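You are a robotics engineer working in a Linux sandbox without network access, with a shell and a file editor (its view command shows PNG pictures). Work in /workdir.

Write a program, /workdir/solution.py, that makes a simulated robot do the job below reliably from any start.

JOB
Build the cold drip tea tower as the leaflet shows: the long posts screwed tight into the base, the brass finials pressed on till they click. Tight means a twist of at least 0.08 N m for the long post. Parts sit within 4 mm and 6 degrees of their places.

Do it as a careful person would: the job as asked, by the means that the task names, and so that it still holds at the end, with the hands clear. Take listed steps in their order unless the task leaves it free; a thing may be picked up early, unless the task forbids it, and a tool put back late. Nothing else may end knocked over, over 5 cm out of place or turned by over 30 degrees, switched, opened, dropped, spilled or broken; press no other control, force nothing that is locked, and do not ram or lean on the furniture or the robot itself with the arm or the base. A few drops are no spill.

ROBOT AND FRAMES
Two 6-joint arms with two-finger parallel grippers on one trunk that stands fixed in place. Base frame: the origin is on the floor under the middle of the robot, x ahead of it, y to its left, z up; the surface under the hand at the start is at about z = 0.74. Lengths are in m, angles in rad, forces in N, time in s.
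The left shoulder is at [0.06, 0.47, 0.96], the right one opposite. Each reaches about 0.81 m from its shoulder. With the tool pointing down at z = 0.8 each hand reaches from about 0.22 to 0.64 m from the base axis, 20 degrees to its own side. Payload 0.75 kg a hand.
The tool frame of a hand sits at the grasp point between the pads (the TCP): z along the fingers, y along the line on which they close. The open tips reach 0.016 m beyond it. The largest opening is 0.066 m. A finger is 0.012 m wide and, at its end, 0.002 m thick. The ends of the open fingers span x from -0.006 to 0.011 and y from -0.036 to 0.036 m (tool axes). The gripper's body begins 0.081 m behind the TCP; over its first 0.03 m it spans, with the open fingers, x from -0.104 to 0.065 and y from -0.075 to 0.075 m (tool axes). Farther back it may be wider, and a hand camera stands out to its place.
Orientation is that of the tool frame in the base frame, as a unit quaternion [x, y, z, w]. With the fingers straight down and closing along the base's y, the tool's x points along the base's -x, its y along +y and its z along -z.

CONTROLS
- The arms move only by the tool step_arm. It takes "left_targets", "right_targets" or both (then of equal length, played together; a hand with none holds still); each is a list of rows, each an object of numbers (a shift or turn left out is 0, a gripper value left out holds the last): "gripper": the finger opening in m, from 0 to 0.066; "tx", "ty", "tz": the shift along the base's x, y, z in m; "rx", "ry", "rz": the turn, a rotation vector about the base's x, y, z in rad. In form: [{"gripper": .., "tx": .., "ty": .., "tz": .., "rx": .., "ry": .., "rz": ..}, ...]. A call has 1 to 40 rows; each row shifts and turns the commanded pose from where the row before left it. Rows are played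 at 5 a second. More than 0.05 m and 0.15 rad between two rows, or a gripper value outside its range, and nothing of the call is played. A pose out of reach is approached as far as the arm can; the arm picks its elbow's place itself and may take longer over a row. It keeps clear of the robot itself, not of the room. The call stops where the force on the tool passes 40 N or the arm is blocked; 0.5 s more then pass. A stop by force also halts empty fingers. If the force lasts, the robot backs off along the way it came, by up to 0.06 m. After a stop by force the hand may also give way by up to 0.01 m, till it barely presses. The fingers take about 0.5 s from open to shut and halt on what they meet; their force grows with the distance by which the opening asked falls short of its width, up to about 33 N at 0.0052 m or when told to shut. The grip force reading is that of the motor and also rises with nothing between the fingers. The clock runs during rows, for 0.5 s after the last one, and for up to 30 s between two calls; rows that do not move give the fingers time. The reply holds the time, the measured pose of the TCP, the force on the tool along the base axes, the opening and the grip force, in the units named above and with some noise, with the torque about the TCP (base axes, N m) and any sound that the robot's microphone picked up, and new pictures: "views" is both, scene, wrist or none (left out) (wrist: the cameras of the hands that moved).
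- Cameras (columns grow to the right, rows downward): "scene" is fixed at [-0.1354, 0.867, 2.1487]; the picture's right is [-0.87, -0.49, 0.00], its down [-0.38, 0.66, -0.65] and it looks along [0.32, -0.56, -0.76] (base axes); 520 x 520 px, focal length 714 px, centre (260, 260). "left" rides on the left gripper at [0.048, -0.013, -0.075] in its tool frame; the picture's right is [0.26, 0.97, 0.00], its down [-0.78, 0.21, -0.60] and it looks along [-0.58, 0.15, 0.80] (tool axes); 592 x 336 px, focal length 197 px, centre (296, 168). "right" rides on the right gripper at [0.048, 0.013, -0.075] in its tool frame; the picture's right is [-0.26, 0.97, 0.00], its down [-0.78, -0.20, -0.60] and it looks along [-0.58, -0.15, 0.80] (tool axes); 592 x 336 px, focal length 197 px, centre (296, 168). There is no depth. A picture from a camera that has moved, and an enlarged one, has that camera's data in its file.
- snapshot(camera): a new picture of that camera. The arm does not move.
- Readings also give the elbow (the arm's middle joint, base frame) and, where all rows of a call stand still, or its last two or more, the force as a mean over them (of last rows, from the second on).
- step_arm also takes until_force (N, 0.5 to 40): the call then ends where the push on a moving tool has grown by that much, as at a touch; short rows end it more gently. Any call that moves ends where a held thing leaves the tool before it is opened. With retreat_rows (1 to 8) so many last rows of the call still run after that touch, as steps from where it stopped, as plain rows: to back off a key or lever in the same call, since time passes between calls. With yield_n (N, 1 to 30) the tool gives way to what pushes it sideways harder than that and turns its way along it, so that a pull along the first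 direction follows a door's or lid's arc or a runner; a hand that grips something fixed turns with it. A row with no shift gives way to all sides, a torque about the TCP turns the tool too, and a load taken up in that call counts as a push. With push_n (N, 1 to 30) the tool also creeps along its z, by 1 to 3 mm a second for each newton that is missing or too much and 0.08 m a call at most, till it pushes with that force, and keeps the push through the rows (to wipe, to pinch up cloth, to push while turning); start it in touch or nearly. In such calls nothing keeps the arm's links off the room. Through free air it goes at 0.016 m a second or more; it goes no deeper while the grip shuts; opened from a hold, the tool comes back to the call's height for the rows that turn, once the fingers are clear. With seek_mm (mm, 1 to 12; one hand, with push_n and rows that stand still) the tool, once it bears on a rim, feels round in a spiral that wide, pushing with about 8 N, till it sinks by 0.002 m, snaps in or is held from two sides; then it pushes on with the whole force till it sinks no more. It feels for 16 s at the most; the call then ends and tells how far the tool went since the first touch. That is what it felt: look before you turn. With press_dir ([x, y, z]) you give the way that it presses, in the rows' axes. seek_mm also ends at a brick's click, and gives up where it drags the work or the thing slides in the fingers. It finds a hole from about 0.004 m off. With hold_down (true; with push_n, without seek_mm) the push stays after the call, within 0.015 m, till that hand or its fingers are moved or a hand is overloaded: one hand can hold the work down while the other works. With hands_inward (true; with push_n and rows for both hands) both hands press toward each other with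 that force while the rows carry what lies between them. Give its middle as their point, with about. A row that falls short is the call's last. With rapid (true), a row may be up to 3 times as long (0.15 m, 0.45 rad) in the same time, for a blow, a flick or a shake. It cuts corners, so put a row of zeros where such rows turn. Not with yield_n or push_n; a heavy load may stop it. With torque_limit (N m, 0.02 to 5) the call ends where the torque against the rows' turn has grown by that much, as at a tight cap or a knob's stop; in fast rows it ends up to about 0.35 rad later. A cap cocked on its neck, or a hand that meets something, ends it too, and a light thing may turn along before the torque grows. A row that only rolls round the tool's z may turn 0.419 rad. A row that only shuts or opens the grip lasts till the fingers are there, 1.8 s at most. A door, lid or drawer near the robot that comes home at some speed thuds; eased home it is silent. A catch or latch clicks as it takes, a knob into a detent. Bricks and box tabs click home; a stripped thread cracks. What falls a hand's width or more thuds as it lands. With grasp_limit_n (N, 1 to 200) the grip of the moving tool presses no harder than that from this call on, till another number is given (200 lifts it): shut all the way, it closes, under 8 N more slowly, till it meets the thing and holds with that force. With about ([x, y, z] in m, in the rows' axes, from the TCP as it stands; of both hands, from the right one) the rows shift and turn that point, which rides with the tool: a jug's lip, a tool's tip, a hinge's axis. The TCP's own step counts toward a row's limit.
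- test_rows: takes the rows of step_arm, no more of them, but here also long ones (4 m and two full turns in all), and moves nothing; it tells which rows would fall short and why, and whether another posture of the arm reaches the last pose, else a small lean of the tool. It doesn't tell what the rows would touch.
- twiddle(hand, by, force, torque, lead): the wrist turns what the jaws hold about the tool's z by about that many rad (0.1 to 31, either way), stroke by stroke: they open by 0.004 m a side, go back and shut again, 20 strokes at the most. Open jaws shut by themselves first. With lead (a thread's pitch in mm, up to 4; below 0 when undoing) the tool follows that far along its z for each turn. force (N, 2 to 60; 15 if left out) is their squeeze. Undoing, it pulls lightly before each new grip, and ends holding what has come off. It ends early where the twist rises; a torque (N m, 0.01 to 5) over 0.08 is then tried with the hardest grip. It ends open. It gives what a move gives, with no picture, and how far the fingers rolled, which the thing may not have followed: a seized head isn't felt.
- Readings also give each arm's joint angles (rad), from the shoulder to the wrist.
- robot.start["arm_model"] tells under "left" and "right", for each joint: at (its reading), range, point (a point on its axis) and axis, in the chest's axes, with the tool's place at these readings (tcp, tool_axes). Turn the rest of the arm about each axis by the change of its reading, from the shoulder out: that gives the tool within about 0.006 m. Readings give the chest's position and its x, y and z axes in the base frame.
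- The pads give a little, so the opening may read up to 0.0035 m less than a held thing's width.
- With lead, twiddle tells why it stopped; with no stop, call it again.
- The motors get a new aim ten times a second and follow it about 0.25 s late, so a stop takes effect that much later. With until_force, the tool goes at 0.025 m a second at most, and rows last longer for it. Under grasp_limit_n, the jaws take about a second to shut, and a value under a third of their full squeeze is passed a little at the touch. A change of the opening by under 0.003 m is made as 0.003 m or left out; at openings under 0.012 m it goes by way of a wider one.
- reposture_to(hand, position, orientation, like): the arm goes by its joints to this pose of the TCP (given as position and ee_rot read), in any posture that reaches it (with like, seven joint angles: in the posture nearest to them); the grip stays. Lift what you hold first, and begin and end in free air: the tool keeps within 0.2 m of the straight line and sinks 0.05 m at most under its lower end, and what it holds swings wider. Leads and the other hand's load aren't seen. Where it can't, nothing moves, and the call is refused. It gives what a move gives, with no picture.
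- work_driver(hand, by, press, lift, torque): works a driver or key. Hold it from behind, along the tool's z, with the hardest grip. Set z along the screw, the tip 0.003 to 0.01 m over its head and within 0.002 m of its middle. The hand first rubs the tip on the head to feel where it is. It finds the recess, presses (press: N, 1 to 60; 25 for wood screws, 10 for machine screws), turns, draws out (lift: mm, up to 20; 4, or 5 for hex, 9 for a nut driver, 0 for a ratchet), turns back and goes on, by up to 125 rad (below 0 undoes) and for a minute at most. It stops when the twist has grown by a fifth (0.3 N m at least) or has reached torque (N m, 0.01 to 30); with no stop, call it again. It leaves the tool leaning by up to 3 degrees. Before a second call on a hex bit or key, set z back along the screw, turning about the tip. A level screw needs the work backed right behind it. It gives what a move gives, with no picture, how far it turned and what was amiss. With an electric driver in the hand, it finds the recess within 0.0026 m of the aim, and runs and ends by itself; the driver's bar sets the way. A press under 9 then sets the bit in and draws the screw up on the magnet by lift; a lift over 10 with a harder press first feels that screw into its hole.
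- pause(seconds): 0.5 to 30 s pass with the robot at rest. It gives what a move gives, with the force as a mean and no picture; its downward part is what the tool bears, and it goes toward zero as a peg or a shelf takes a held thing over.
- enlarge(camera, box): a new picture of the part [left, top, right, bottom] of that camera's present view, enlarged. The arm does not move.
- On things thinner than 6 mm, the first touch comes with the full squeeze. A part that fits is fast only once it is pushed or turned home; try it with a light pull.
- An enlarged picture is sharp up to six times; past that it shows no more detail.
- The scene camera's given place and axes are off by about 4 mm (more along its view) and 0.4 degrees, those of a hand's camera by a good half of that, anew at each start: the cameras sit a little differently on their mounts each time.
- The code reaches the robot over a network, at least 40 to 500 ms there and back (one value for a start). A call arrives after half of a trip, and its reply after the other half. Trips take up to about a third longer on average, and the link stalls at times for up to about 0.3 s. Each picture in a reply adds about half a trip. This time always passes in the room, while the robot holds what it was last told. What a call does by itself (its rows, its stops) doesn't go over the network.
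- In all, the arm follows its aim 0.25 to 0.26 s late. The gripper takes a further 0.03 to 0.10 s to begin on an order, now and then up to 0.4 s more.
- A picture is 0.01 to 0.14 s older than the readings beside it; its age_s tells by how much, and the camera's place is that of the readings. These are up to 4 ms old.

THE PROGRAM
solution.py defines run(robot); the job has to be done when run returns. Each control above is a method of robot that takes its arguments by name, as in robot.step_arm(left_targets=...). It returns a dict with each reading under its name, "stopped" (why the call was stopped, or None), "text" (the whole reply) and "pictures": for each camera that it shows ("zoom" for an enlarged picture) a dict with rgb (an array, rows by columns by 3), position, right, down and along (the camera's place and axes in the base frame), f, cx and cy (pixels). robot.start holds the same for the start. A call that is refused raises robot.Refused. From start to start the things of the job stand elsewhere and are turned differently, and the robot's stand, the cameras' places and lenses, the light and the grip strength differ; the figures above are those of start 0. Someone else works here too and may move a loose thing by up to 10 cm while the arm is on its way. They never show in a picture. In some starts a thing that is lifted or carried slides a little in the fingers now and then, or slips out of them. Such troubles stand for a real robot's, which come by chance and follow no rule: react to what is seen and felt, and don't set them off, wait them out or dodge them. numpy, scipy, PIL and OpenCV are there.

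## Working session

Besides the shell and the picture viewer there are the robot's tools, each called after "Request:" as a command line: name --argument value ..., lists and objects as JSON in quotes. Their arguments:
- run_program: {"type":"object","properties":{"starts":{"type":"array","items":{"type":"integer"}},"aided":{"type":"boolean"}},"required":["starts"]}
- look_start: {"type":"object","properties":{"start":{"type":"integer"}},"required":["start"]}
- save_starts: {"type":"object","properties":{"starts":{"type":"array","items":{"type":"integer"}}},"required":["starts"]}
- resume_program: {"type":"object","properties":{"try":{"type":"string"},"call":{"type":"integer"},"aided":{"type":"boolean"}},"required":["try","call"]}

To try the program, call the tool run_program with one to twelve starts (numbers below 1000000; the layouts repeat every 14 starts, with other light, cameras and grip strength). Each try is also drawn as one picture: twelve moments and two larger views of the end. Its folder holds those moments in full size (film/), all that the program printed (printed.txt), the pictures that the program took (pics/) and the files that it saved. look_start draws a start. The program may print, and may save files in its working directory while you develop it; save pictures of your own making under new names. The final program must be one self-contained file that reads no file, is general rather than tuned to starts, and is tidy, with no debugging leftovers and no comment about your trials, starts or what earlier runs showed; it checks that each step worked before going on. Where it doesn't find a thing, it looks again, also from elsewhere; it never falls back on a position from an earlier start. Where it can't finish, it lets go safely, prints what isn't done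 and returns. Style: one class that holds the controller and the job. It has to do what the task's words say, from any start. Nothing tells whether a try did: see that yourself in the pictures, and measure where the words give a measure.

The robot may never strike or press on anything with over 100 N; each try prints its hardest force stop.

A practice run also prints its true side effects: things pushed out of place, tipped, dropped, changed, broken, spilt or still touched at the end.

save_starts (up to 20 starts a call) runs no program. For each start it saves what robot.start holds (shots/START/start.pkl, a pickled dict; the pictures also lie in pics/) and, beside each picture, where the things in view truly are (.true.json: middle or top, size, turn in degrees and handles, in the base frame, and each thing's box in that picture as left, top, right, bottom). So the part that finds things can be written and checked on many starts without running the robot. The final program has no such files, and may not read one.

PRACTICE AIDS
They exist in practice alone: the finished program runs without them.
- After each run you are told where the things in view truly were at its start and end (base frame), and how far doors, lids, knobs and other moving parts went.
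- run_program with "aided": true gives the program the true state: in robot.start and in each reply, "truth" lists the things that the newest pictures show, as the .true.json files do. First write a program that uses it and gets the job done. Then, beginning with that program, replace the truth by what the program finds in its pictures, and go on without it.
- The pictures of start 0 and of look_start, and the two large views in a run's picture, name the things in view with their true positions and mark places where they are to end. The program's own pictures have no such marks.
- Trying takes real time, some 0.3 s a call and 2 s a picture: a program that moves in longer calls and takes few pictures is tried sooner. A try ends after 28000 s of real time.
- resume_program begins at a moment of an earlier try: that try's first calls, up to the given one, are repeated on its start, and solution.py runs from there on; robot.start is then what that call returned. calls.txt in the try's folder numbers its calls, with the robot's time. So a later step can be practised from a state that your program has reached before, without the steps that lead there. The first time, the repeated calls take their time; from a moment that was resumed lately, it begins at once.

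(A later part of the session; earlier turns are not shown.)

```bash
cd /workdir; sed -n 1000,1400p solution.py
```

```text
        """Balls that fill the arm and what it carries."""
        centres, radii = arm_balls(arm, q, arm.width)
        if arm.held:
            balls = arm.held.drawing.balls
            centres = np.concatenate([centres, apply(true_frame(arm, q) @ arm.hold, balls[:, :3])], -2)
            radii = np.r_[radii, balls[:, 3]]
        return centres, radii

    def arm_gaps(self, arm, centres, radii, joints=None):
        """Distance from each set of balls to the other arm, as it stands or at those joints."""
        other = self.other(arm)
        there, sizes = (balls[EDGE_BALLS:] for balls in self.bulk(other, other.joints if joints is None else joints))
        gaps = [(cdist(one[EDGE_BALLS:], there) - sizes - radii[EDGE_BALLS:, None]).min() for one in centres]
        return np.array(gaps) - .015

    def clearance(self, arm, q):
        centres, radii = self.bulk(arm, q)
        return np.minimum(self.room_gaps(centres, radii).min(-1), self.arm_gaps(arm, centres, radii))

    def passable(self, arm, starts, goals, ends):
        """Which straight joint moves keep clear? Near the ends (joints, clearance) less room is asked."""
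        starts, goals = np.broadcast_arrays(starts, goals)
        counts = (np.abs((goals - starts) * REACHES).sum(-1) / .025).astype(int) + 2
        q = np.concatenate([np.linspace(a, b, n) for a, b, n in zip(starts, goals, counts)])
        frames = true_frame(arm, q)
        wanted = np.min([gap - .002 + .25 * np.maximum(norm((q - end) * REACHES) - .02, 0) for end, gap in ends], 0)
        fine = in_batches(lambda some: self.clearance(arm, some), q) > np.minimum(wanted, .022)
        if arm.held and arm.held.kind in GLASSWARE:
            fine &= (frames @ arm.hold)[:, 2, 2] > np.cos(lean(arm.held.frame) + .25)
        return np.logical_and.reduceat(fine, np.cumsum(counts) - counts)

    def detours(self, arm, goal, scatter):
        """Free joint angles scattered round the way to the goal, many of them behind and above its ends."""
        count, chance = 150, self.chance
        along, spread = np.clip(chance.uniform(-.4, 1.4, count), 0, 1), scatter * chance.uniform(.2, 1.3, (count, 1))
        vias = between(true_frame(arm, arm.joints), true_frame(arm, goal), along)
        vias = backed(vias, spread * chance.uniform(0, 2, (count, 1)))
        shifts = spread * (chance.normal(0, 1, (count, 3)) * [1, 1, 0] + chance.uniform(0, 4, (count, 1)) * UP)
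        vias = inverse(arm, pose(place(vias) + shifts, about(2, chance.normal(0, 8 * spread[:, 0])) @ vias[:, :3, :3]))
        if not arm.held:
            vias[::3] = arm.joints + along[::3, None] * (goal - arm.joints)
            vias[::3, 1:] += np.minimum(spread[::3] / .08, 1) * (PARKED - vias[::3])[:, 1:]
        vias = vias[margin(arm, vias) > 0]
        return vias[self.clearance(arm, vias) > .023][:40]

    def route(self, arm, goal, rounds=1):
        """Waypoints of a free way to these joints, or None. Ways are grown from both ends till two of them join."""
        ends = [(q, self.clearance(arm, q[None])[0]) for q in (arm.joints, goal)]
        if self.passable(arm, arm.joints[None], goal[None], ends)[0]:
            return [goal]
        trees = [[q[None]] for q, _ in ends]
        for failures, scatter in enumerate((.04, .08, .025, .12, .05, .16, .08, .03, .12) * rounds):
            vias, known = self.detours(arm, goal, scatter), [len(ways) for ways in trees]
            for ways in trees if len(vias) else []:
                tips = np.array([way[-1] for way in ways])
                nearest = cdist(vias * REACHES, tips * REACHES).argmin(1)
                free = self.passable(arm, tips[nearest], vias, ends)
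                ways += [np.vstack([ways[k], via]) for k, via in zip(nearest[free], vias[free])]
            tips = [np.array([way[-1] for way in ways]) for ways in trees]
            lengths = [np.array([norm(np.diff(way, axis=0) * REACHES).sum() for way in ways]) for ways in trees]
            costs = lengths[0][:, None] + lengths[1] + (1.5 + failures) * cdist(tips[0] * REACHES, tips[1] * REACHES)
            costs[:known[0], :known[1]] = np.inf
            for batch in np.array_split(np.argsort(costs, None)[:60], min(costs.size, 5)):
                out, back = np.unravel_index(batch, costs.shape)
                for k in np.nonzero(self.passable(arm, tips[0][out], tips[1][back], ends))[0]:
                    return self.straighten(arm, np.vstack([trees[0][out[k]], trees[1][back[k]][::-1]]), ends)
        return None

    def straighten(self, arm, way, ends):
        """Those waypoints after the first that can't be left out."""
        if len(way) < 3:
            return list(way[1:])
        skip = np.nonzero(np.r_[True, self.passable(arm, way[0], way[2:], ends)])[0][-1] + 1
        return [way[skip]] + self.straighten(arm, way[skip:], ends)

    def travel(self, arm, goal, may_displace=True):
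        """Moves the arm through free air to these joints; the other arm makes way if it has to."""
        other = self.other(arm)
        may_displace = may_displace and not other.held
        crowded = may_displace and self.arm_gaps(arm, *self.bulk(arm, goal[None]))[0] < .02
        way = None if crowded else self.route(arm, goal, 1 if may_displace else 4)
        if way is None and may_displace:
            self.park(other)
            way = self.route(arm, goal, 4)
        if way is None:
            arm.mishaps.append(goal)
            raise Setback(f"the {arm.name} arm finds no free way")
        self.move(arm, way)

    def move(self, arm, way):
        self.swing(arm, way, .09 if arm.held else .14)
        self.resync(arm, way[-1])

    def park(self, arm, posture=PARKED):
        goal = posture * [arm.side, 1, 1, 1, 1, 1]
        if np.abs(arm.joints - goal).max() > .1:
            self.travel(arm, goal, may_displace=False)

    def viewpoints(self, arm, points, distance, elevation, azimuth=None, reserved=(), room=.025, lip=None):
        """Joints from which the hand's camera sees the points, near that distance, elevation and (either) azimuth.

        They keep clear of the other arm at its present and its reserved joints, and look down on the lip of a glass.
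        """
        count, target, other = 2500, np.mean(points, 0), self.other(arm)
        home = np.arctan2(*(arm.shoulder - target)[1::-1])
        turned, raised = home + self.chance.uniform(-1.7, 1.7, count), self.chance.uniform(.05, 1.55, count)
        far = distance * np.exp(self.chance.uniform(-.15, .7, count))
        axes = tool_axes(turned + np.pi, np.pi / 2 - raised, self.chance.normal(0, 1, count))
        axes = axes @ turn(self.chance.normal([.08 * arm.side, .3, 0], .1, (count, 3)))
        eyes = target + far[:, None] * (np.cos(raised)[:, None] * heading(turned) + np.sin(raised)[:, None] * UP)
        q = np.vstack([arm.joints, inverse(arm, pose(eyes - axes @ place(arm.lens), axes))])
        cameras = true_frame(arm, q) @ arm.lens
        eyes = place(cameras)
        away = unit(eyes - target)
        cost = 2 * np.abs(np.log(norm(eyes - target) / distance)) + 1.5 * np.abs(np.arcsin(away[:, 2]) - elevation)
        cost += .6 * norm((q - arm.joints) * REACHES) - .6 * (np.arange(len(q)) == 0)
        cost += dread(arm, q)
        if lip is not None:
            cost += 12 * np.maximum(STEEP + .07 - unit(eyes - lip)[:, 2], 0)
        if azimuth is not None:
            cost += 1.5 * np.abs(np.sin(np.arctan2(away[:, 1], away[:, 0]) - azimuth))
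        keep = np.nonzero((margin(arm, q) > 0) & in_window(cameras, target, 1))[0]
        keep = keep[np.argsort(cost[keep])[:500]]
        keep = keep[self.clearance(arm, q[keep]) > room]
        for joints in reserved:
            keep = keep[self.arm_gaps(arm, *self.bulk(arm, q[keep]), joints) > .02]
        centres, radii = arm_balls(other, reserved[0] if len(reserved) else other.joints, other.width)
        for point in points:
            hidden = blocked(eyes[keep], point, centres, radii + .003) | ~in_window(cameras[keep], point, 1.7)
            for part in self.parts:
                if part.frame is not None and not self.carried(part) and gap_to(part, point[None], 0.0)[0] > .001:
                    hidden |= behind(eyes[keep], np.tile(point, (len(keep), 1)), part)
            cost[keep] += 6 * hidden / len(points)
        return q[keep[np.argsort(cost[keep])[:4]]]

    def look_from(self, arm, points, *wishes, **more):
        """Brings the hand's camera to one of the viewpoints. Tells whether it got to one."""
        for q in self.viewpoints(arm, np.atleast_2d(points), *wishes, **more):
            way = [] if (q == arm.joints).all() else self.route(arm, q)
            if way is not None:
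                if way:
                    self.move(arm, way)
                if arm.opening < OPEN:
                    self.grip(arm, OPEN)
                return True
        return False

    # ------------------------------------------------------------ choosing a grasp

    def site_costs(self, arm, part, frame, rise, back=APPROACH, beside=None):
        """How awkward it is to hold the part at that frame in each way, to come and go, and to raise it.

        beside gives the joints of the other arm, if that has to stay near.
        """
        how, stand_in = HANDLING[part.kind], Record(drawing=part.drawing, frame=frame)
        tools = frame @ how.tools.reshape(-1, 4, 4)
        stations = [(backed(tools, k * back), how.opening) for k in ((0, .4, 1) if back else (0,))]
        stations += [(shifted(tools, up * UP), how.width) for up in np.arange(rise, 0, -.045)]
        q = inverse(arm, np.array([frames for frames, _ in stations]))
        room = margin(arm, q).min(0)
        costs = np.where(room > 0, .08 / (np.maximum(room, 0) + .04), np.inf)
        costs += dread(arm, q[0])

        def gaps_at(joints, opening):
            centres, radii = arm_balls(arm, joints, opening)
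            gaps = self.room_gaps(centres, radii, [part])
            if opening == how.opening:
                gaps = np.minimum(gaps, gap_to(stand_in, centres, radii))
            gap = np.minimum(2 * gaps[:, :FINGER_BALLS].min(1), gaps[:, FINGER_BALLS:].min(1))
            return gap if beside is None else np.minimum(gap, self.arm_gaps(arm, centres, radii, beside) - .005)

        for k, (_, opening) in enumerate(stations):
            alive = np.isfinite(costs)
            gap = in_batches(lambda some: gaps_at(some, opening), q[k, alive])
            costs[alive] += np.where(gap > .003, np.maximum(.015 / np.maximum(gap, .003) - 1, 0) / (1 + k), np.inf)
        return costs.reshape(how.tools.shape[:2])

    def site(self, part, frame, rise):
        """Costs and wrist angles by arm, way, turn of the part that makes no difference to it, and remaining azimuth."""
        how, period = HANDLING[part.kind], len(AZIMUTHS) // 3 if part.kind == "shelf" else 1
        costs = np.array([self.site_costs(arm, part, frame, rise) + how.dislike / 2 for arm in self.arms])
        costs = costs.reshape(2, -1, len(AZIMUTHS) // period, period)
        wrists = np.array([inverse(arm, frame @ how.tools)[..., [3, 5]] for arm in self.arms], np.float32)
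        return Record(frame=frame, costs=costs, wrists=wrists.reshape(*costs.shape, 2), period=period)

    def leg(self, part, start, end):
        """The easiest grasp that takes the part from one site to another without wringing the wrist."""
        rough = start.costs.min(2) + end.costs.min(2)
        hand, way, phase = np.unravel_index(np.argsort(rough, None)[:20], rough.shape)
        wring = np.abs(start.wrists[hand, way, :, phase][:, :, None] - end.wrists[hand, way, :, phase][:, None]).max(-1)
        costs = start.costs[hand, way, :, phase][:, :, None] + end.costs[hand, way, :, phase][:, None]
        costs += .05 * wring + (2 if part.kind in GLASSWARE else .3) * np.maximum(wring - 1.6, 0)
        best, first, last = np.unravel_index(costs.argmin(), costs.shape)
        return Record(arm=self.arms[hand[best]], part=part, cost=costs.min(), origin=start.frame, goal=end.frame, final=True,
                      tool=HANDLING[part.kind].tools[way[best], first * start.period + phase[best]],
                      choice=(hand[best], way[best], first, phase[best]),
                      spin=pose(np.zeros(3), about(2, AZIMUTHS[(last - first) * start.period])))

    def respin(self, grasp, step):
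        """Chooses anew how the held part is to be turned in its seat."""
        site, (hand, way, first, phase) = self.site(grasp.part, self.seat_of(step), HANDLING[step.kind].rise), grasp.choice
        costs = site.costs[hand, way, :, phase] + .5 * np.abs(site.wrists[hand, way, :, phase] - grasp.arm.joints[[3, 5]]).max(-1)
        if np.isfinite(costs.min()):
            grasp.spin = pose(np.zeros(3), about(2, AZIMUTHS[(costs.argmin() - first) * site.period]))

    def free_spots(self, part, count):
        """Places on the board with room round them, within easy reach of the arms."""
        spots = self.board + lattice(.02, BOARD[0] - .045, BOARD[1] - .045, 0)
        room = np.min([norm((spots - middle(other))[:, :2]) - footprint(other) - .03 * other.seated
                       for other in self.around(part)], 0) - part.drawing.radius
        reaches = np.array([norm((spots - arm.shoulder)[:, :2]) for arm in self.arms])
        merit = np.minimum(room, .06) - .3 * np.maximum(reaches.min(0) - .5, 0) - .3 * np.maximum(reaches.max(0) - .62, 0)
        chosen = []
        for k in np.argsort(-merit):
            if room[k] > .02 and len(chosen) < count and all(norm(spots[k] - spot) > .05 for spot in chosen):
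                chosen.append(spots[k])
        return chosen

    def stopovers(self, part):
        """Sites where the part can be set down to be gripped anew."""
        spots = self.free_spots(part, 10)
        frames = [pose(spot) for spot in spots if part.kind not in ("long post", "shelf", "globe")]
        if part.kind == "globe":
            frames = [shifted(cup.frame, .001 * UP) for cup in self.fixtures if cup.kind == "cup"]
        elif lean(part.frame) > 1:
            frames += [frame for spot in spots[:3] for frame in resting(part.drawing, spot, np.pi / 2, AZIMUTHS[::3])]
        return [self.site(part, frame, LIFT) for frame in frames]

    def relays(self, part, start, end, stops):
        """The first legs of ways that lead over one or two of the stops; each costs as much as its whole way."""
        onward = np.array([self.leg(part, stop, end).cost for stop in stops])
        grasps = [self.leg(part, start, stop) for stop in stops]
        for grasp, stop, direct in zip(grasps, stops, onward):
            further = min(self.leg(part, stop, other).cost + rest for other, rest in zip(stops, onward))
            grasp.cost, grasp.final = grasp.cost + STOPOVER + min(direct, STOPOVER + further), False
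        return grasps

    def choose_grasp(self, part, step):
        """The first leg of the easiest way of the part to the step's seat."""
        start, end = self.site(part, part.frame, LIFT), self.site(part, self.seat_of(step), HANDLING[part.kind].rise)
        grasps = [self.leg(part, start, end)]
        if grasps[0].cost > 2 * STOPOVER and np.isfinite(start.costs).any():
            grasps += self.relays(part, start, end, self.stopovers(part))
        return min(grasps, key=lambda grasp: grasp.cost)

    def choose_rescue(self, part):
        """The grasp that moves the part away if the growing tower would shut it in, or None."""
        step = [step for step in self.steps if step.kind == part.kind][-1]
        start, fixtures = self.site(part, part.frame, LIFT), self.fixtures
        ghost = Record(**{**vars(self.base), "drawing": drawing([], [], [(82, 0, step.height / MM)])})
        self.fixtures = fixtures + [ghost]
        shut_in = self.site(part, part.frame, LIFT).costs.min() > start.costs.min() + STOPOVER
        stops = self.stopovers(part) if shut_in else []
        self.fixtures = fixtures
        if stops:
            end = self.site(part, self.seat_of(step), HANDLING[part.kind].rise)
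            grasp = min(self.relays(part, start, end, stops), key=lambda grasp: grasp.cost)
            return grasp if np.isfinite(grasp.cost) else None
        return None

    def choose_bearing(self, arm, post):
        """The tool frame in which the shut fingers best bear on the base, well away from the post, and its cost."""
        spots = apply(self.base.frame, np.vstack([r * heading(AZIMUTHS[::2]) + .018 * UP for r in (.012, .028, .06, .072)]))
        axes = tool_axes(AZIMUTHS[:, None], TILTS[TILTS < 1][::2]).reshape(-1, 3, 3)
        tools = pose(spots[:, None] - axes @ FINGERTIP, axes).reshape(-1, 4, 4)
        busy = place(post.frame) + .05 * unit(self.other(arm).shoulder - place(post.frame))

        def joints(some):
            return inverse(arm, np.array([some, backed(some, APPROACH)]))

        def costs_of(some):
            centres, radii = arm_balls(arm, joints(some), 0)
            gaps = self.room_gaps(centres, radii, [self.base])
            gaps[..., FINGER_BALLS:] = np.minimum(gaps, gap_to(self.base, centres, radii))[..., FINGER_BALLS:]
            apart = (norm((centres[0] - busy)[..., :2]) - radii).min(-1)
            return .02 / np.clip(gaps.min((0, 2)), .001, .02) + .2 / np.maximum(apart, .01)

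        room = margin(arm, joints(tools)).min(0)
        tools, room = tools[room > 0], room[room > 0]
        costs = .04 / (room + .04) + in_batches(costs_of, tools) + tools[:, 2, 2]
        costs += 20 * norm((apply(tools, FINGERTIP[None])[:, 0] - place(self.base.frame))[:, :2])
        return tools[costs.argmin()], costs.min()

    def choose_turning(self, part):
        """The hand and the way to hold the standing post that make for long, easy strokes, while the other holds the base."""
        how, frame, choices = HANDLING[part.kind], pose(place(part.frame)), []
        for arm in self.arms:
            bearing, effort = self.choose_bearing(self.other(arm), part)
            beside = inverse(self.other(arm), bearing)
            costs = worst = self.site_costs(arm, part, frame, 0, 0, beside) + how.dislike
            entries = self.site_costs(arm, part, frame, 0, APPROACH, beside)
            for steps in range(1, 19):
                worst = np.maximum(worst, np.roll(costs, -steps, 1))
                easiest = np.min([np.roll(entries, -k, 1) for k in range(steps + 1)], 0)
                total = worst + .3 * easiest + 40 / steps + .5 * effort
                way, low = np.unravel_index(total.argmin(), total.shape)
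                entry = np.roll(entries[way], -low)[:steps + 1].argmin()
                choices.append(Record(cost=total.min(), arm=arm, part=part, tool=how.tools[way, low], bearing=bearing,
                                      entry=AZIMUTHS[entry], sweep=AZIMUTHS[steps]))
        return min(choices, key=lambda choice: choice.cost)

    # ------------------------------------------------------------ taking

    def locate(self, views, part, reach):
        """Finds a resting part anew within reach of where it was. Tells whether it is there."""
        before, step, others = part.frame, reach / 8, self.around(part)
        tilt = .03 if lean(before) > .05 else .003

        def attempt(rise):
            frames = shifted(before, lattice(step, reach, reach, 0) + rise * UP)
            part.frame = frames[support_at(views, part, frames, step, others).argmax()]
            fit(views, [part], [slide([part], pose(landmark(part)), .003, .05, .0015, tilt)], others, slack=1.5 * step)
            return part.match - 20 * abs(rise)

        best_of([part], attempt, (0, -.003, .003, -.006, .006), enough=.75)
        if trust(part) < .35:
            part.frame = before
            return False
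        return True

    def close_up(self, camera, part):
        size = part.drawing
        return self.shoot(camera, middle(part), max(size.height / 2, size.radius) + .02)

    def seize(self, grasp):
        """Comes at the part along the fingers, looking at it twice, and grips it."""
        arm, part, how = grasp.arm, grasp.part, HANDLING[grasp.part.kind]
        self.travel(arm, inverse(arm, backed(part.frame @ grasp.tool, APPROACH)))
        self.grip(arm, how.opening)
        for reach, back in ((.012, .028), (.004, .013)):
            if not self.locate([self.close_up(self.camera_of(arm), part)], part, reach) and back > .02:
                part.lost = not part.seated
                raise Setback(f"the {part.kind} is not where it was")
            goal = backed(part.frame @ grasp.tool, back)
            if back > .02:
                self.glide(arm, goal)
            self.settle(arm, place(goal), .002)
        self.settle(arm, place(part.frame @ grasp.tool), .001, tries=3)
        self.grip(arm, 0, grasp_limit_n=how.squeeze)
        if abs(arm.width - how.width) > .007:
            part.lost = not part.seated
            raise Setback(f"the {part.kind} is not between the fingers")
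        arm.held, arm.hold, arm.grasp = part, np.linalg.inv(arm.frame) @ part.frame, grasp

    def take(self, grasp):
        arm, part = grasp.arm, grasp.part
        self.seize(grasp)
        self.fixtures += [new_part(kind, shifted(frame, self.surface(place(part.frame)))) for kind, frame in part.bearers]
        part.bearers = []
        self.nudge(arm, place(arm.frame), LIFT * UP, step=.007)

    def let_go(self, arm):
        """Opens the fingers and draws them back along themselves."""
        part, arm.held = arm.held, None
        self.grip(arm, HANDLING[part.kind].opening)
        self.nudge(arm, place(arm.frame), -APPROACH * arm.frame[:3, 2], step=.008)

    # ------------------------------------------------------------ putting

    def tower(self):
        return [part for part in self.parts if part.seated]

    def seat_of(self, step, above=0.0):
        """The frame where the step's part belongs, as the tower now stands."""
        base = self.base.frame
        frame = pose(place(base) * [1, 1, 0] + (self.board[2] + step.height + above) * UP, about(2, yaw(base)))
        frame = shifted(frame, frame[:3, :3] @ step.offset)
        below = [earlier.part for earlier in self.steps if earlier.height < step.height and earlier.part]
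        pins = np.array([top(part) for part in below if part.kind.endswith("post")][-3:])
        rings = [other.part for other in self.steps if other.kind in ("shelf", "globe") and other.part and other is not step]
        if step.kind in ("short post", "finial") and len(pins) == 3:
            frame[:2, 3] = pins[norm(pins - place(frame)).argmin(), :2]
        elif step.kind == "shelf" and len(pins) == 3:
            centre = pins[:, :2].mean(0)
            spokes = (pins[:, :2] - centre) @ [1, 1j] * np.exp(-1j * yaw(base))
            frame = pose(np.r_[centre, frame[2, 3]], about(2, yaw(base) + np.angle((spokes ** 3).sum()) / 3))
        elif step.kind in ("glass", "globe", "lid") and rings:
            frame[:2, 3] = top(rings[-1])[:2]
        return frame

    def observe(self, cameras, centre, half, motions, part, pivot=None):
        """Measures the part and the tower against each other in new pictures of these cameras.

        With a pivot, the frame of a grip, it also searches if the part has slid or swung there.
        """
        views = [self.shoot(camera, centre, half + .02 * (k == 0)) for k, camera in enumerate(cameras)]
        near = [other for other in self.tower() if other is not part and gap_to(other, centre[None], 0.0)[0] < half + .06]
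        motions = motions + [wobble(camera, .0015, .005) for camera in cameras[1:]]
        motions += [wobble(other, .00015, .0015) for other in near if other.kind not in ("base", "long post")]
        things, expected = [*cameras, part, *self.tower()], [camera.frame for camera in cameras]

        def attempt(parts, slack):
            fit(views, parts, motions + [slide(self.tower(), self.base.frame, .001, .01, 0, 0)], self.parts, slack)
            return (sum(each.seen * each.match for each in parts) + 22) / (sum(each.seen for each in parts) + 20)

        def align(strayed):
            for view in strayed:
                swivel([view], [part] + near, .045, .0075)
            return attempt(near, .004)

        def measure(guess):
```

```bash
cd /workdir; sed -n 1400,1760p solution.py
```

```text
        def measure(guess):
            part.frame, handicap = guess
            attempt([part] + near, .003)
            if part.kind == "shelf" and self.find_holes(views, part, .35):
                attempt([part] + near, .003)
            return trust(part) - handicap

        start = remember(things)
        self.tower_shows = best_of(things, align, ([], views[1:]), enough=.77) > .6
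        if not self.tower_shows:
            recall(start)
            self.retrace(views, near, .024)
            self.tower_shows = align([]) > .6
        if not self.tower_shows:
            recall(start)
            near = []
        slips = [] if pivot is None else self.slips(views, part, pivot)
        best_of(things, measure, zip([part.frame] + slips, (0, .03, .06)))
        if trust(part) > .5 and self.tower_shows:
            for camera, frame in zip(cameras, expected):
                self.realign(camera.arm, apply(camera.frame @ np.linalg.inv(frame), centre[None])[0] - centre)
        return views

    def realign(self, arm, shift):
        """Takes most of a camera's measured shift into its arm's error model, where older such shifts fade."""
        change = .8 * (arm.bias + shift) - arm.bias
        arm.bias, arm.errors[6:9] = arm.bias + change, arm.errors[6:9] + change
        arm.frame = true_frame(arm, arm.joints)

    def retrace(self, views, parts, reach):
        """Searches within reach where the tower, to which these parts belong, has slid to."""
        for step, half in ((.004, reach), (.0015, .0045)):
            trials = lattice(step, half, half, .65 * half)
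            moves = pose(place(self.base.frame) + trials * [1, 1, 0], about(2, trials[:, 2] / .066)) @ pose(-place(self.base.frame))
            support = sum(support_at(views, part, moves @ part.frame, step, self.parts) * (part.seen + 1) ** .5 for part in parts)
            for part in self.tower():
                part.frame = moves[(support - .12 * norm(trials) / reach).argmax()] @ part.frame

    def slips(self, views, part, pivot):
        """The frames to which the part seems to have slid or swung in that grip, or at which it has lodged above its seat."""
        along, across = part.frame[:3, 2], pivot[:3, 1]
        trials = lattice(.002, .018, .008, .012)
        shifts = np.outer(trials[:, 0], along) + np.outer(trials[:, 1], np.cross(along, across))
        swings = turn(np.outer(trials[:, 2] / .05, across))
        ways = [(trials, pose(place(pivot) + shifts, swings) @ shifted(part.frame, -place(pivot)))]
        if part.seated:
            shifts = lattice(.002, .012, .012, .012) + .012 * UP
            ways.append((shifts, shifted(part.frame, shifts)))
        found = []
        for trials, frames in ways:
            best = (support_at(views, part, frames, .002, self.around(part)) - 2 * norm(trials)).argmax()
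            if norm(trials[best]) > .001:
                found.append(frames[best])
        return found

    def find_holes(self, views, part, half):
        """Turns a disc about its axis, by up to that much, to where its holes show. Tells whether that is elsewhere."""
        angles = np.linspace(-half, half, 43)
        frames = part.frame @ pose(np.zeros(3), about(2, angles))
        best = (support_at(views, part, frames, .002, self.around(part)) - .01 * np.abs(angles)).argmax()
        if abs(angles[best]) > .03:
            part.frame = frames[best]
        return abs(angles[best]) > .03

    def observe_held(self, arm, centre, half, watcher):
        """Measures where the held part is, against the tower and in the hand."""
        part, tool, cameras = arm.held, arm.frame, [self.camera_of(hand) for hand in (arm, watcher) if hand]
        own, lens = cameras[0], np.linalg.inv(tool) @ cameras[0].frame
        motions = [motion([own, part], tool, *[.0012] * 3, *[.003] * 3), wobble(own, .0001, .0005), motion([part], tool, *IN_HAND)]
        self.observe(cameras, centre, half, motions, part, tool)
        arm.hold = lens @ np.linalg.inv(own.frame) @ part.frame

    def miss(self, part, seat):
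        """The twist that takes the part to the seat; only a shelf's turn about its axis matters."""
        twist = np.r_[place(seat) - place(part.frame), np.cross(part.frame[:3, 2], seat[:3, 2])]
        if part.kind == "shelf":
            twist[5] = wrap(3 * (yaw(seat) - yaw(part.frame))) / 3
        return twist

    def steer(self, arm, twist):
        """Moves the held part by this twist. The big joints jerk when they reverse, so on a short way down
        the wrist alone corrects sideways, as long as that leaves the part nearly square."""
        part = arm.frame @ arm.hold
        slopes = jacobian(arm, arm.joints + misreading(arm, arm.joints), place(part) - arm.errors[6:9])
        modes = np.c_[np.linalg.solve(slopes, np.eye(6)[2]), np.eye(6)[:, 3:]]
        weights = np.array([1, 1, 1, .015, .015, .06 if arm.held.kind == "shelf" else .01])
        move = modes @ np.linalg.lstsq(weights[:, None] * (slopes @ modes), weights * twist, rcond=None)[0]
        rest = twist - slopes @ move
        if -.015 < twist[2] < 0 and norm(rest[:2]) < .0005 and askew(arm.held, rest) < SQUARE:
            self.follow(arm, np.linspace(arm.joints, arm.joints + move, 3)[1:])
        else:
            self.glide(arm, nudged(part, twist) @ np.linalg.inv(arm.hold), step=.007)

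    def push(self, arm, force, frame=None):
        """Bears straight down with that force, by leading each soft joint as far as it will give."""
        q = arm.joints if frame is None else inverse(arm, frame)
        give = -force * jacobian(arm, q, place(arm.held.frame if arm.held else arm.frame))[2] / STIFFNESS
        self.send(arm, np.linspace(arm.command, q - arm.sag + give + arm.play * np.tanh(give / arm.play), 4)[1:])

    def bring(self, grasp, step):
        """Carries the part over its seat and posts the other hand to watch. Returns the watcher, if there is one."""
        arm, how, other = grasp.arm, HANDLING[step.kind], self.other(grasp.arm)
        seat = self.seat_of(step)
        tool = seat @ grasp.spin @ np.linalg.inv(arm.hold)
        if norm((place(tool) - place(arm.frame))[:2]) < .02:
            self.glide(arm, shifted(tool, how.rise * UP))
        else:
            self.travel(arm, inverse(arm, shifted(tool, how.rise * UP)))
        poses = [shifted(tool, step.entry * UP), tool, backed(tool, APPROACH)]
        mouth = place(seat) + (step.entry + .004) * UP
        if step.kind == "shelf":
            points = mouth + HOLES @ seat[:3, :3].T - .01 * UP
        else:
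            points = mouth + np.outer([0, .5, .9], UP) * min(arm.held.drawing.height, .13 if step.kind in GLASSWARE else .05)
        across = np.arctan2(tool[1, 1], tool[0, 1])
        lip = {"flask": points[-1], "globe": points[-1], "lid": points[0]}.get(step.kind)
        return other if self.look_from(other, points, .22, .4, across, inverse(arm, np.array(poses)), lip=lip) else None

    def focus(self, step, above):
        """The centre and half size of what to look at when the part is that high above its seat."""
        size = DRAWINGS[step.kind]
        half = max(size.radius + .01, min(size.height * .7, .06 if size.opaque else .09), .03)
        return place(self.seat_of(step, above + min(size.height / 2, half - .02))), half

    def aim(self, arm, step, watcher):
        """Lowers the held part look by look till it hovers squarely just over its seat. Returns its miss of the mouth."""
        part, unseen = arm.held, 0
        for looks in range(14):
            above = place(part.frame)[2] - place(self.seat_of(step))[2]
            centre, half = self.focus(step, above)
            self.observe_held(arm, centre, half + .015 * (looks == 0), watcher)
            miss = self.miss(part, self.seat_of(step, step.entry))
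            if trust(part) < .35 or not self.tower_shows:
                unseen += 1
                if unseen == 3:
                    break
                continue
            gap, leeway = -miss[2], 1 + looks / 10
            if gap < .007 and norm(miss[:2]) < .001 * leeway and askew(part, miss) < SQUARE * leeway:
                return miss
            miss[2] += .018 if gap > .025 else max(gap - .006, .0045) if gap > .007 else .002 if gap > .004 else .013
            self.steer(arm, miss)
        raise Setback(f"the {part.kind} can't be aimed at its place")

    def sink(self, arm, step, miss):
        """Lowers the aimed part into its seat. Returns how far it stays above it."""
        floor = place(arm.frame @ arm.hold)[2] + miss[2] - step.entry

        def above():
            return place(arm.held.frame)[2] - floor

        self.steer(arm, miss - min(step.entry + .002, .006) * np.eye(6)[2])
        if above() > step.entry - .0025:
            self.push(arm, 3)
        if above() < step.entry - .002:
            if above() > .001:
                self.nudge(arm, place(arm.held.frame), -(above() + .002) * UP, step=.003, learn=False)
            for force in (3, 7):
                if above() > .0015 and step.kind != "finial":
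                    self.push(arm, force)
        return above()

    def put(self, arm, step):
        """Sets the held part into its seat. Returns the hand that watched, if one did."""
        if arm.mishaps:
            self.respin(arm.grasp, step)
        watcher = self.bring(arm.grasp, step)
        for _ in range(4):
            left = self.sink(arm, step, self.aim(arm, step, watcher))
            if left < (step.entry - .002 if step.kind == "finial" else .002):
                return watcher
            self.nudge(arm, place(arm.frame), (step.entry + .014 - left) * UP)
        raise Setback(f"the {step.kind} does not go in")

    def sits(self, step, hands):
        """Measures with these hands' cameras where the released part has come to rest. Tells whether that is its seat."""
        part, cameras = step.part, [self.camera_of(hand) for hand in hands]
        part.frame = self.seat_of(step)
        motions = [wobble(cameras[0], .0012, .003), motion([part], pose(middle(part)), .001, .001, .002, .02, .02, .02)]
        self.observe(cameras, *self.focus(step, 0), motions, part, hands[0].frame)
        miss = self.miss(part, self.seat_of(step))
        aside, above = .005 if step.offset.any() or step.kind == "lid" else .003, step.entry if step.kind == "finial" else .003
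        return trust(part) > .3 and norm(miss[:2]) < aside and abs(miss[2]) < above and norm(miss[3:5]) < .08

    def confirm(self, step, hands=()):
        """Makes sure that the part sits, looking from elsewhere in case of doubt. If it does not, the step begins anew."""
        part = step.part
        if hands and self.sits(step, hands):
            return True
        points = place(self.seat_of(step)) + np.outer([.1, .5, 1], UP) * min(part.drawing.height, .13)
        hands = [arm for arm in self.arms if self.look_from(arm, points, .2, .8, None, [self.other(arm).joints])]
        if hands and self.sits(step, hands):
            return True
        step.part, step.done, step.turned, part.seated, part.lost = None, False, 0, False, trust(part) < .3
        return False

    def set_down(self, arm, goal):
        """Sets the held part down at that frame."""
        part = arm.held
        self.travel(arm, inverse(arm, shifted(goal, LIFT * UP) @ np.linalg.inv(arm.hold)))
        self.observe_held(arm, middle(part), part.drawing.height / 2 + .02, None)
        self.steer(arm, self.miss(part, shifted(goal, .012 * UP)))
        self.nudge(arm, place(part.frame), (place(goal)[2] - place(part.frame)[2] - .002) * UP, step=.003, learn=False)
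        self.let_go(arm)
        part.frame = pose(np.r_[place(part.frame)[:2], place(goal)[2]], goal[:3, :3])

    # ------------------------------------------------------------ pressing and screwing

    def press(self, arm):
        """Pushes the held finial straight down, harder and harder, till it clicks. Tells whether it did."""
        start, drift, clicks = arm.frame, np.zeros(3), self.clicks
        for force in (6, 11, 16, 20, 24):
            drift += .7 * (place(arm.frame) - place(start)) * [1, 1, 0]
            self.push(arm, force, shifted(start, (place(arm.frame) - place(start)) * UP - drift))
            if self.clicks > clicks:
                break
        self.push(arm, 0, shifted(start, (place(arm.frame) - place(start)) * UP))
        return self.clicks > clicks

    def hold_base(self, arm, tool):
        """Bears on the base with shut fingers, so that it can't slide."""
        self.travel(arm, inverse(arm, backed(tool, APPROACH)))
        self.glide(arm, shifted(tool, .01 * UP), opening=0, grasp_limit_n=12)
        self.nudge(arm, place(arm.frame), place(tool) - place(arm.frame) - .002 * UP, learn=False)
        self.push(arm, 14)

    def release_base(self, arm):
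        self.push(arm, 0)
        self.glide(arm, shifted(backed(arm.frame, APPROACH), .005 * UP))
        self.grip(arm, HANDLING["long post"].opening)

    def thread_left(self, arm, step):
        """Measures where the post stands and how far it has still to go in."""
        part, cameras = step.part, [self.camera_of(hand) for hand in (arm, self.other(arm))]
        motions = [motion(cameras[:1], pose(place(cameras[0].frame)), .0002, .0002, .002, .001, .001, .001),
                   motion([part], part.frame, .0001, .0001, .001, .003, .003, 0)]
        self.observe(cameras, place(part.frame) + .02 * UP, .05, motions, part)
        if trust(part) < .35:
            raise Setback("the post is not to be seen")
        return place(part.frame)[2] - place(self.base.frame)[2] - step.height + THREAD.length

    def swept(self, way, start, end):
        """The tool frames of a turn about the post between two angles."""
        angles = np.linspace(start, end, int(abs(end - start) / .135) + 2)
        return pose(place(way.part.frame), about(2, angles)) @ way.tool

    def stroke(self, way, dip, squeeze):
        """Turns the post clockwise, aiming that far down. The squeeze sets the twist at which the fingers slip."""
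        arm, path = way.arm, self.swept(way, way.sweep, 0)
        self.settle(arm, place(path[0]), .0015, tries=1)
        self.grip(arm, 0, grasp_limit_n=squeeze)
        if abs(arm.width - HANDLING["long post"].width) > .007:
            raise Setback("the post is not between the fingers")
        path = shifted(path, (place(arm.frame)[2] - place(path[0])[2] - dip) * UP)
        self.follow(arm, inverse(arm, np.vstack([path[:1], path])), learn=False)

    def screw(self, step):
        """Runs the standing post in with a light grip, then tightens it till a further turn with a firm grip sinks it no more."""
        part, opening = step.part, HANDLING[step.kind].opening
        way = self.choose_turning(part)
        arm, at, lefts = way.arm, way.entry, []
        self.hold_base(self.other(arm), way.bearing)
        self.travel(arm, inverse(arm, backed(self.swept(way, at, at)[0], APPROACH)), may_displace=False)
        self.thread_left(arm, step)
        self.glide(arm, self.swept(way, at, at)[0], opening=opening)
        span = int(np.ceil(5.5 / way.sweep))
        while not step.done and len(lefts) * way.sweep < 2 * THREAD.angle:
            path = inverse(arm, self.swept(way, at, way.sweep))
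            self.follow(arm, path, opening=opening, wait=2)
            self.resync(arm, path[-1])
            lefts.append(self.thread_left(arm, step))
            squeeze = THREAD.running_grip if step.turned + way.sweep < THREAD.angle else THREAD.tightening_grip
            self.stroke(way, .007 if step.turned < THREAD.caught else .001, squeeze)
            at, step.turned = 0, step.turned + way.sweep
            stalled = len(lefts) > span and lefts[-1 - span] - lefts[-1] < .0005
            step.done = stalled and lefts[-1] < .003 and step.turned > THREAD.angle + 2 * np.pi
        self.follow(arm, inverse(arm, self.swept(way, at, way.entry)), opening=opening, wait=2)
        self.nudge(arm, place(arm.frame), -APPROACH * arm.frame[:3, 2], step=.008)
        self.release_base(self.other(arm))
        if not step.done:
            raise Setback("the post does not screw in")
        part.frame = shifted(self.seat_of(step), -THREAD.length * UP)

    # ------------------------------------------------------------ the job

    def loose(self):
        return [part for part in self.parts if not part.seated and not part.lost]

    def plan(self, step):
        """The next grasp: one that saves a part from being shut in, or else one that serves the step."""
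        for part in self.loose():
            if part.kind not in (step.kind, "long post", "shelf") and norm(place(part.frame) - part.safe_at) > .01:
                grasp = self.choose_rescue(part)
                if grasp:
                    return grasp
                part.safe_at = place(part.frame)
        alike = [other for other in self.steps if other.height == step.height and other.part is None]
        grasps = [[self.choose_grasp(part, other) for part in self.loose() if part.kind == step.kind] for other in alike]
        if not grasps[0]:
            raise Impasse(f"no {step.kind} is to be found")
        costs = np.minimum([[grasp.cost for grasp in row] for row in grasps], [[1000]] + [[100]] * (len(alike) - 1))
        rows, columns = linear_sum_assignment(costs)
        grasp = grasps[0][columns[0] if rows[0] == 0 else costs[0].argmin()]
        if not np.isfinite(grasp.cost):
            grasp.part.lost = True
            raise Impasse(f"no way is found to bring the {step.kind} to its place")
        return grasp

    def fit_part(self, arm, step):
        """Puts the held part in its place, lets go of it and checks that it stays there."""
        part = arm.held
        watcher = self.put(arm, step)
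        step.part, part.seated = part, True
        step.done = self.press(arm) if step.kind == "finial" else step.kind != "long post"
        self.let_go(arm)
        if not self.confirm(step, [hand for hand in (arm, watcher) if hand]):
            raise Setback(f"the {step.kind} does not sit in its place")

    def press_again(self, step):
        site = self.site(step.part, step.part.frame, 0)
        grasp = self.leg(step.part, site, site)
        if not np.isfinite(grasp.cost):
            raise Setback("no way is found to press the finial")
        self.seize(grasp)
        step.done = self.press(grasp.arm)
        self.let_go(grasp.arm)
        if self.confirm(step, [grasp.arm]):
            step.done |= self.miss(step.part, self.seat_of(step))[2] > -.001

    def advance(self, step):
        """Does the next thing that the step needs."""
        arm = next((arm for arm in self.arms if arm.held), None)
        if step.part is not None:
            (self.screw if step.kind == "long post" else self.press_again)(step)
        elif arm is None:
            self.check_scene(step.kind)
            self.take(self.plan(step))
        elif arm.grasp.final:
            self.fit_part(arm, step)
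        else:
            self.set_down(arm, arm.grasp.goal @ arm.grasp.spin)

    def note_slip(self, arm, step):
        """Counts a part that has left the fingers as lost or, if that was over its seat, as put there."""
        part, arm.held = arm.held, None
        if part.kind == step.kind and step.part is None and norm((place(part.frame) - place(self.seat_of(step)))[:2]) < .03:
            step.part, part.seated, step.done = part, True, step.kind not in ("long post", "finial")
        part.lost = not part.seated

    def recover(self, step):
        """Brings both hands into free air after a setback, and notes what has slipped out of them or left its seat."""
        for arm in self.arms:
            arm.mishaps.append(arm.joints)
            if arm.held and arm.width < HANDLING[arm.held.kind].width - .008:
                self.note_slip(arm, step)
            with suppress(*TROUBLES):
                self.resync(arm, arm.joints)
                if arm.held and arm.held.seated:
                    self.let_go(arm)
                elif arm.held:
                    self.nudge(arm, place(arm.frame), .03 * UP, step=.007)
```

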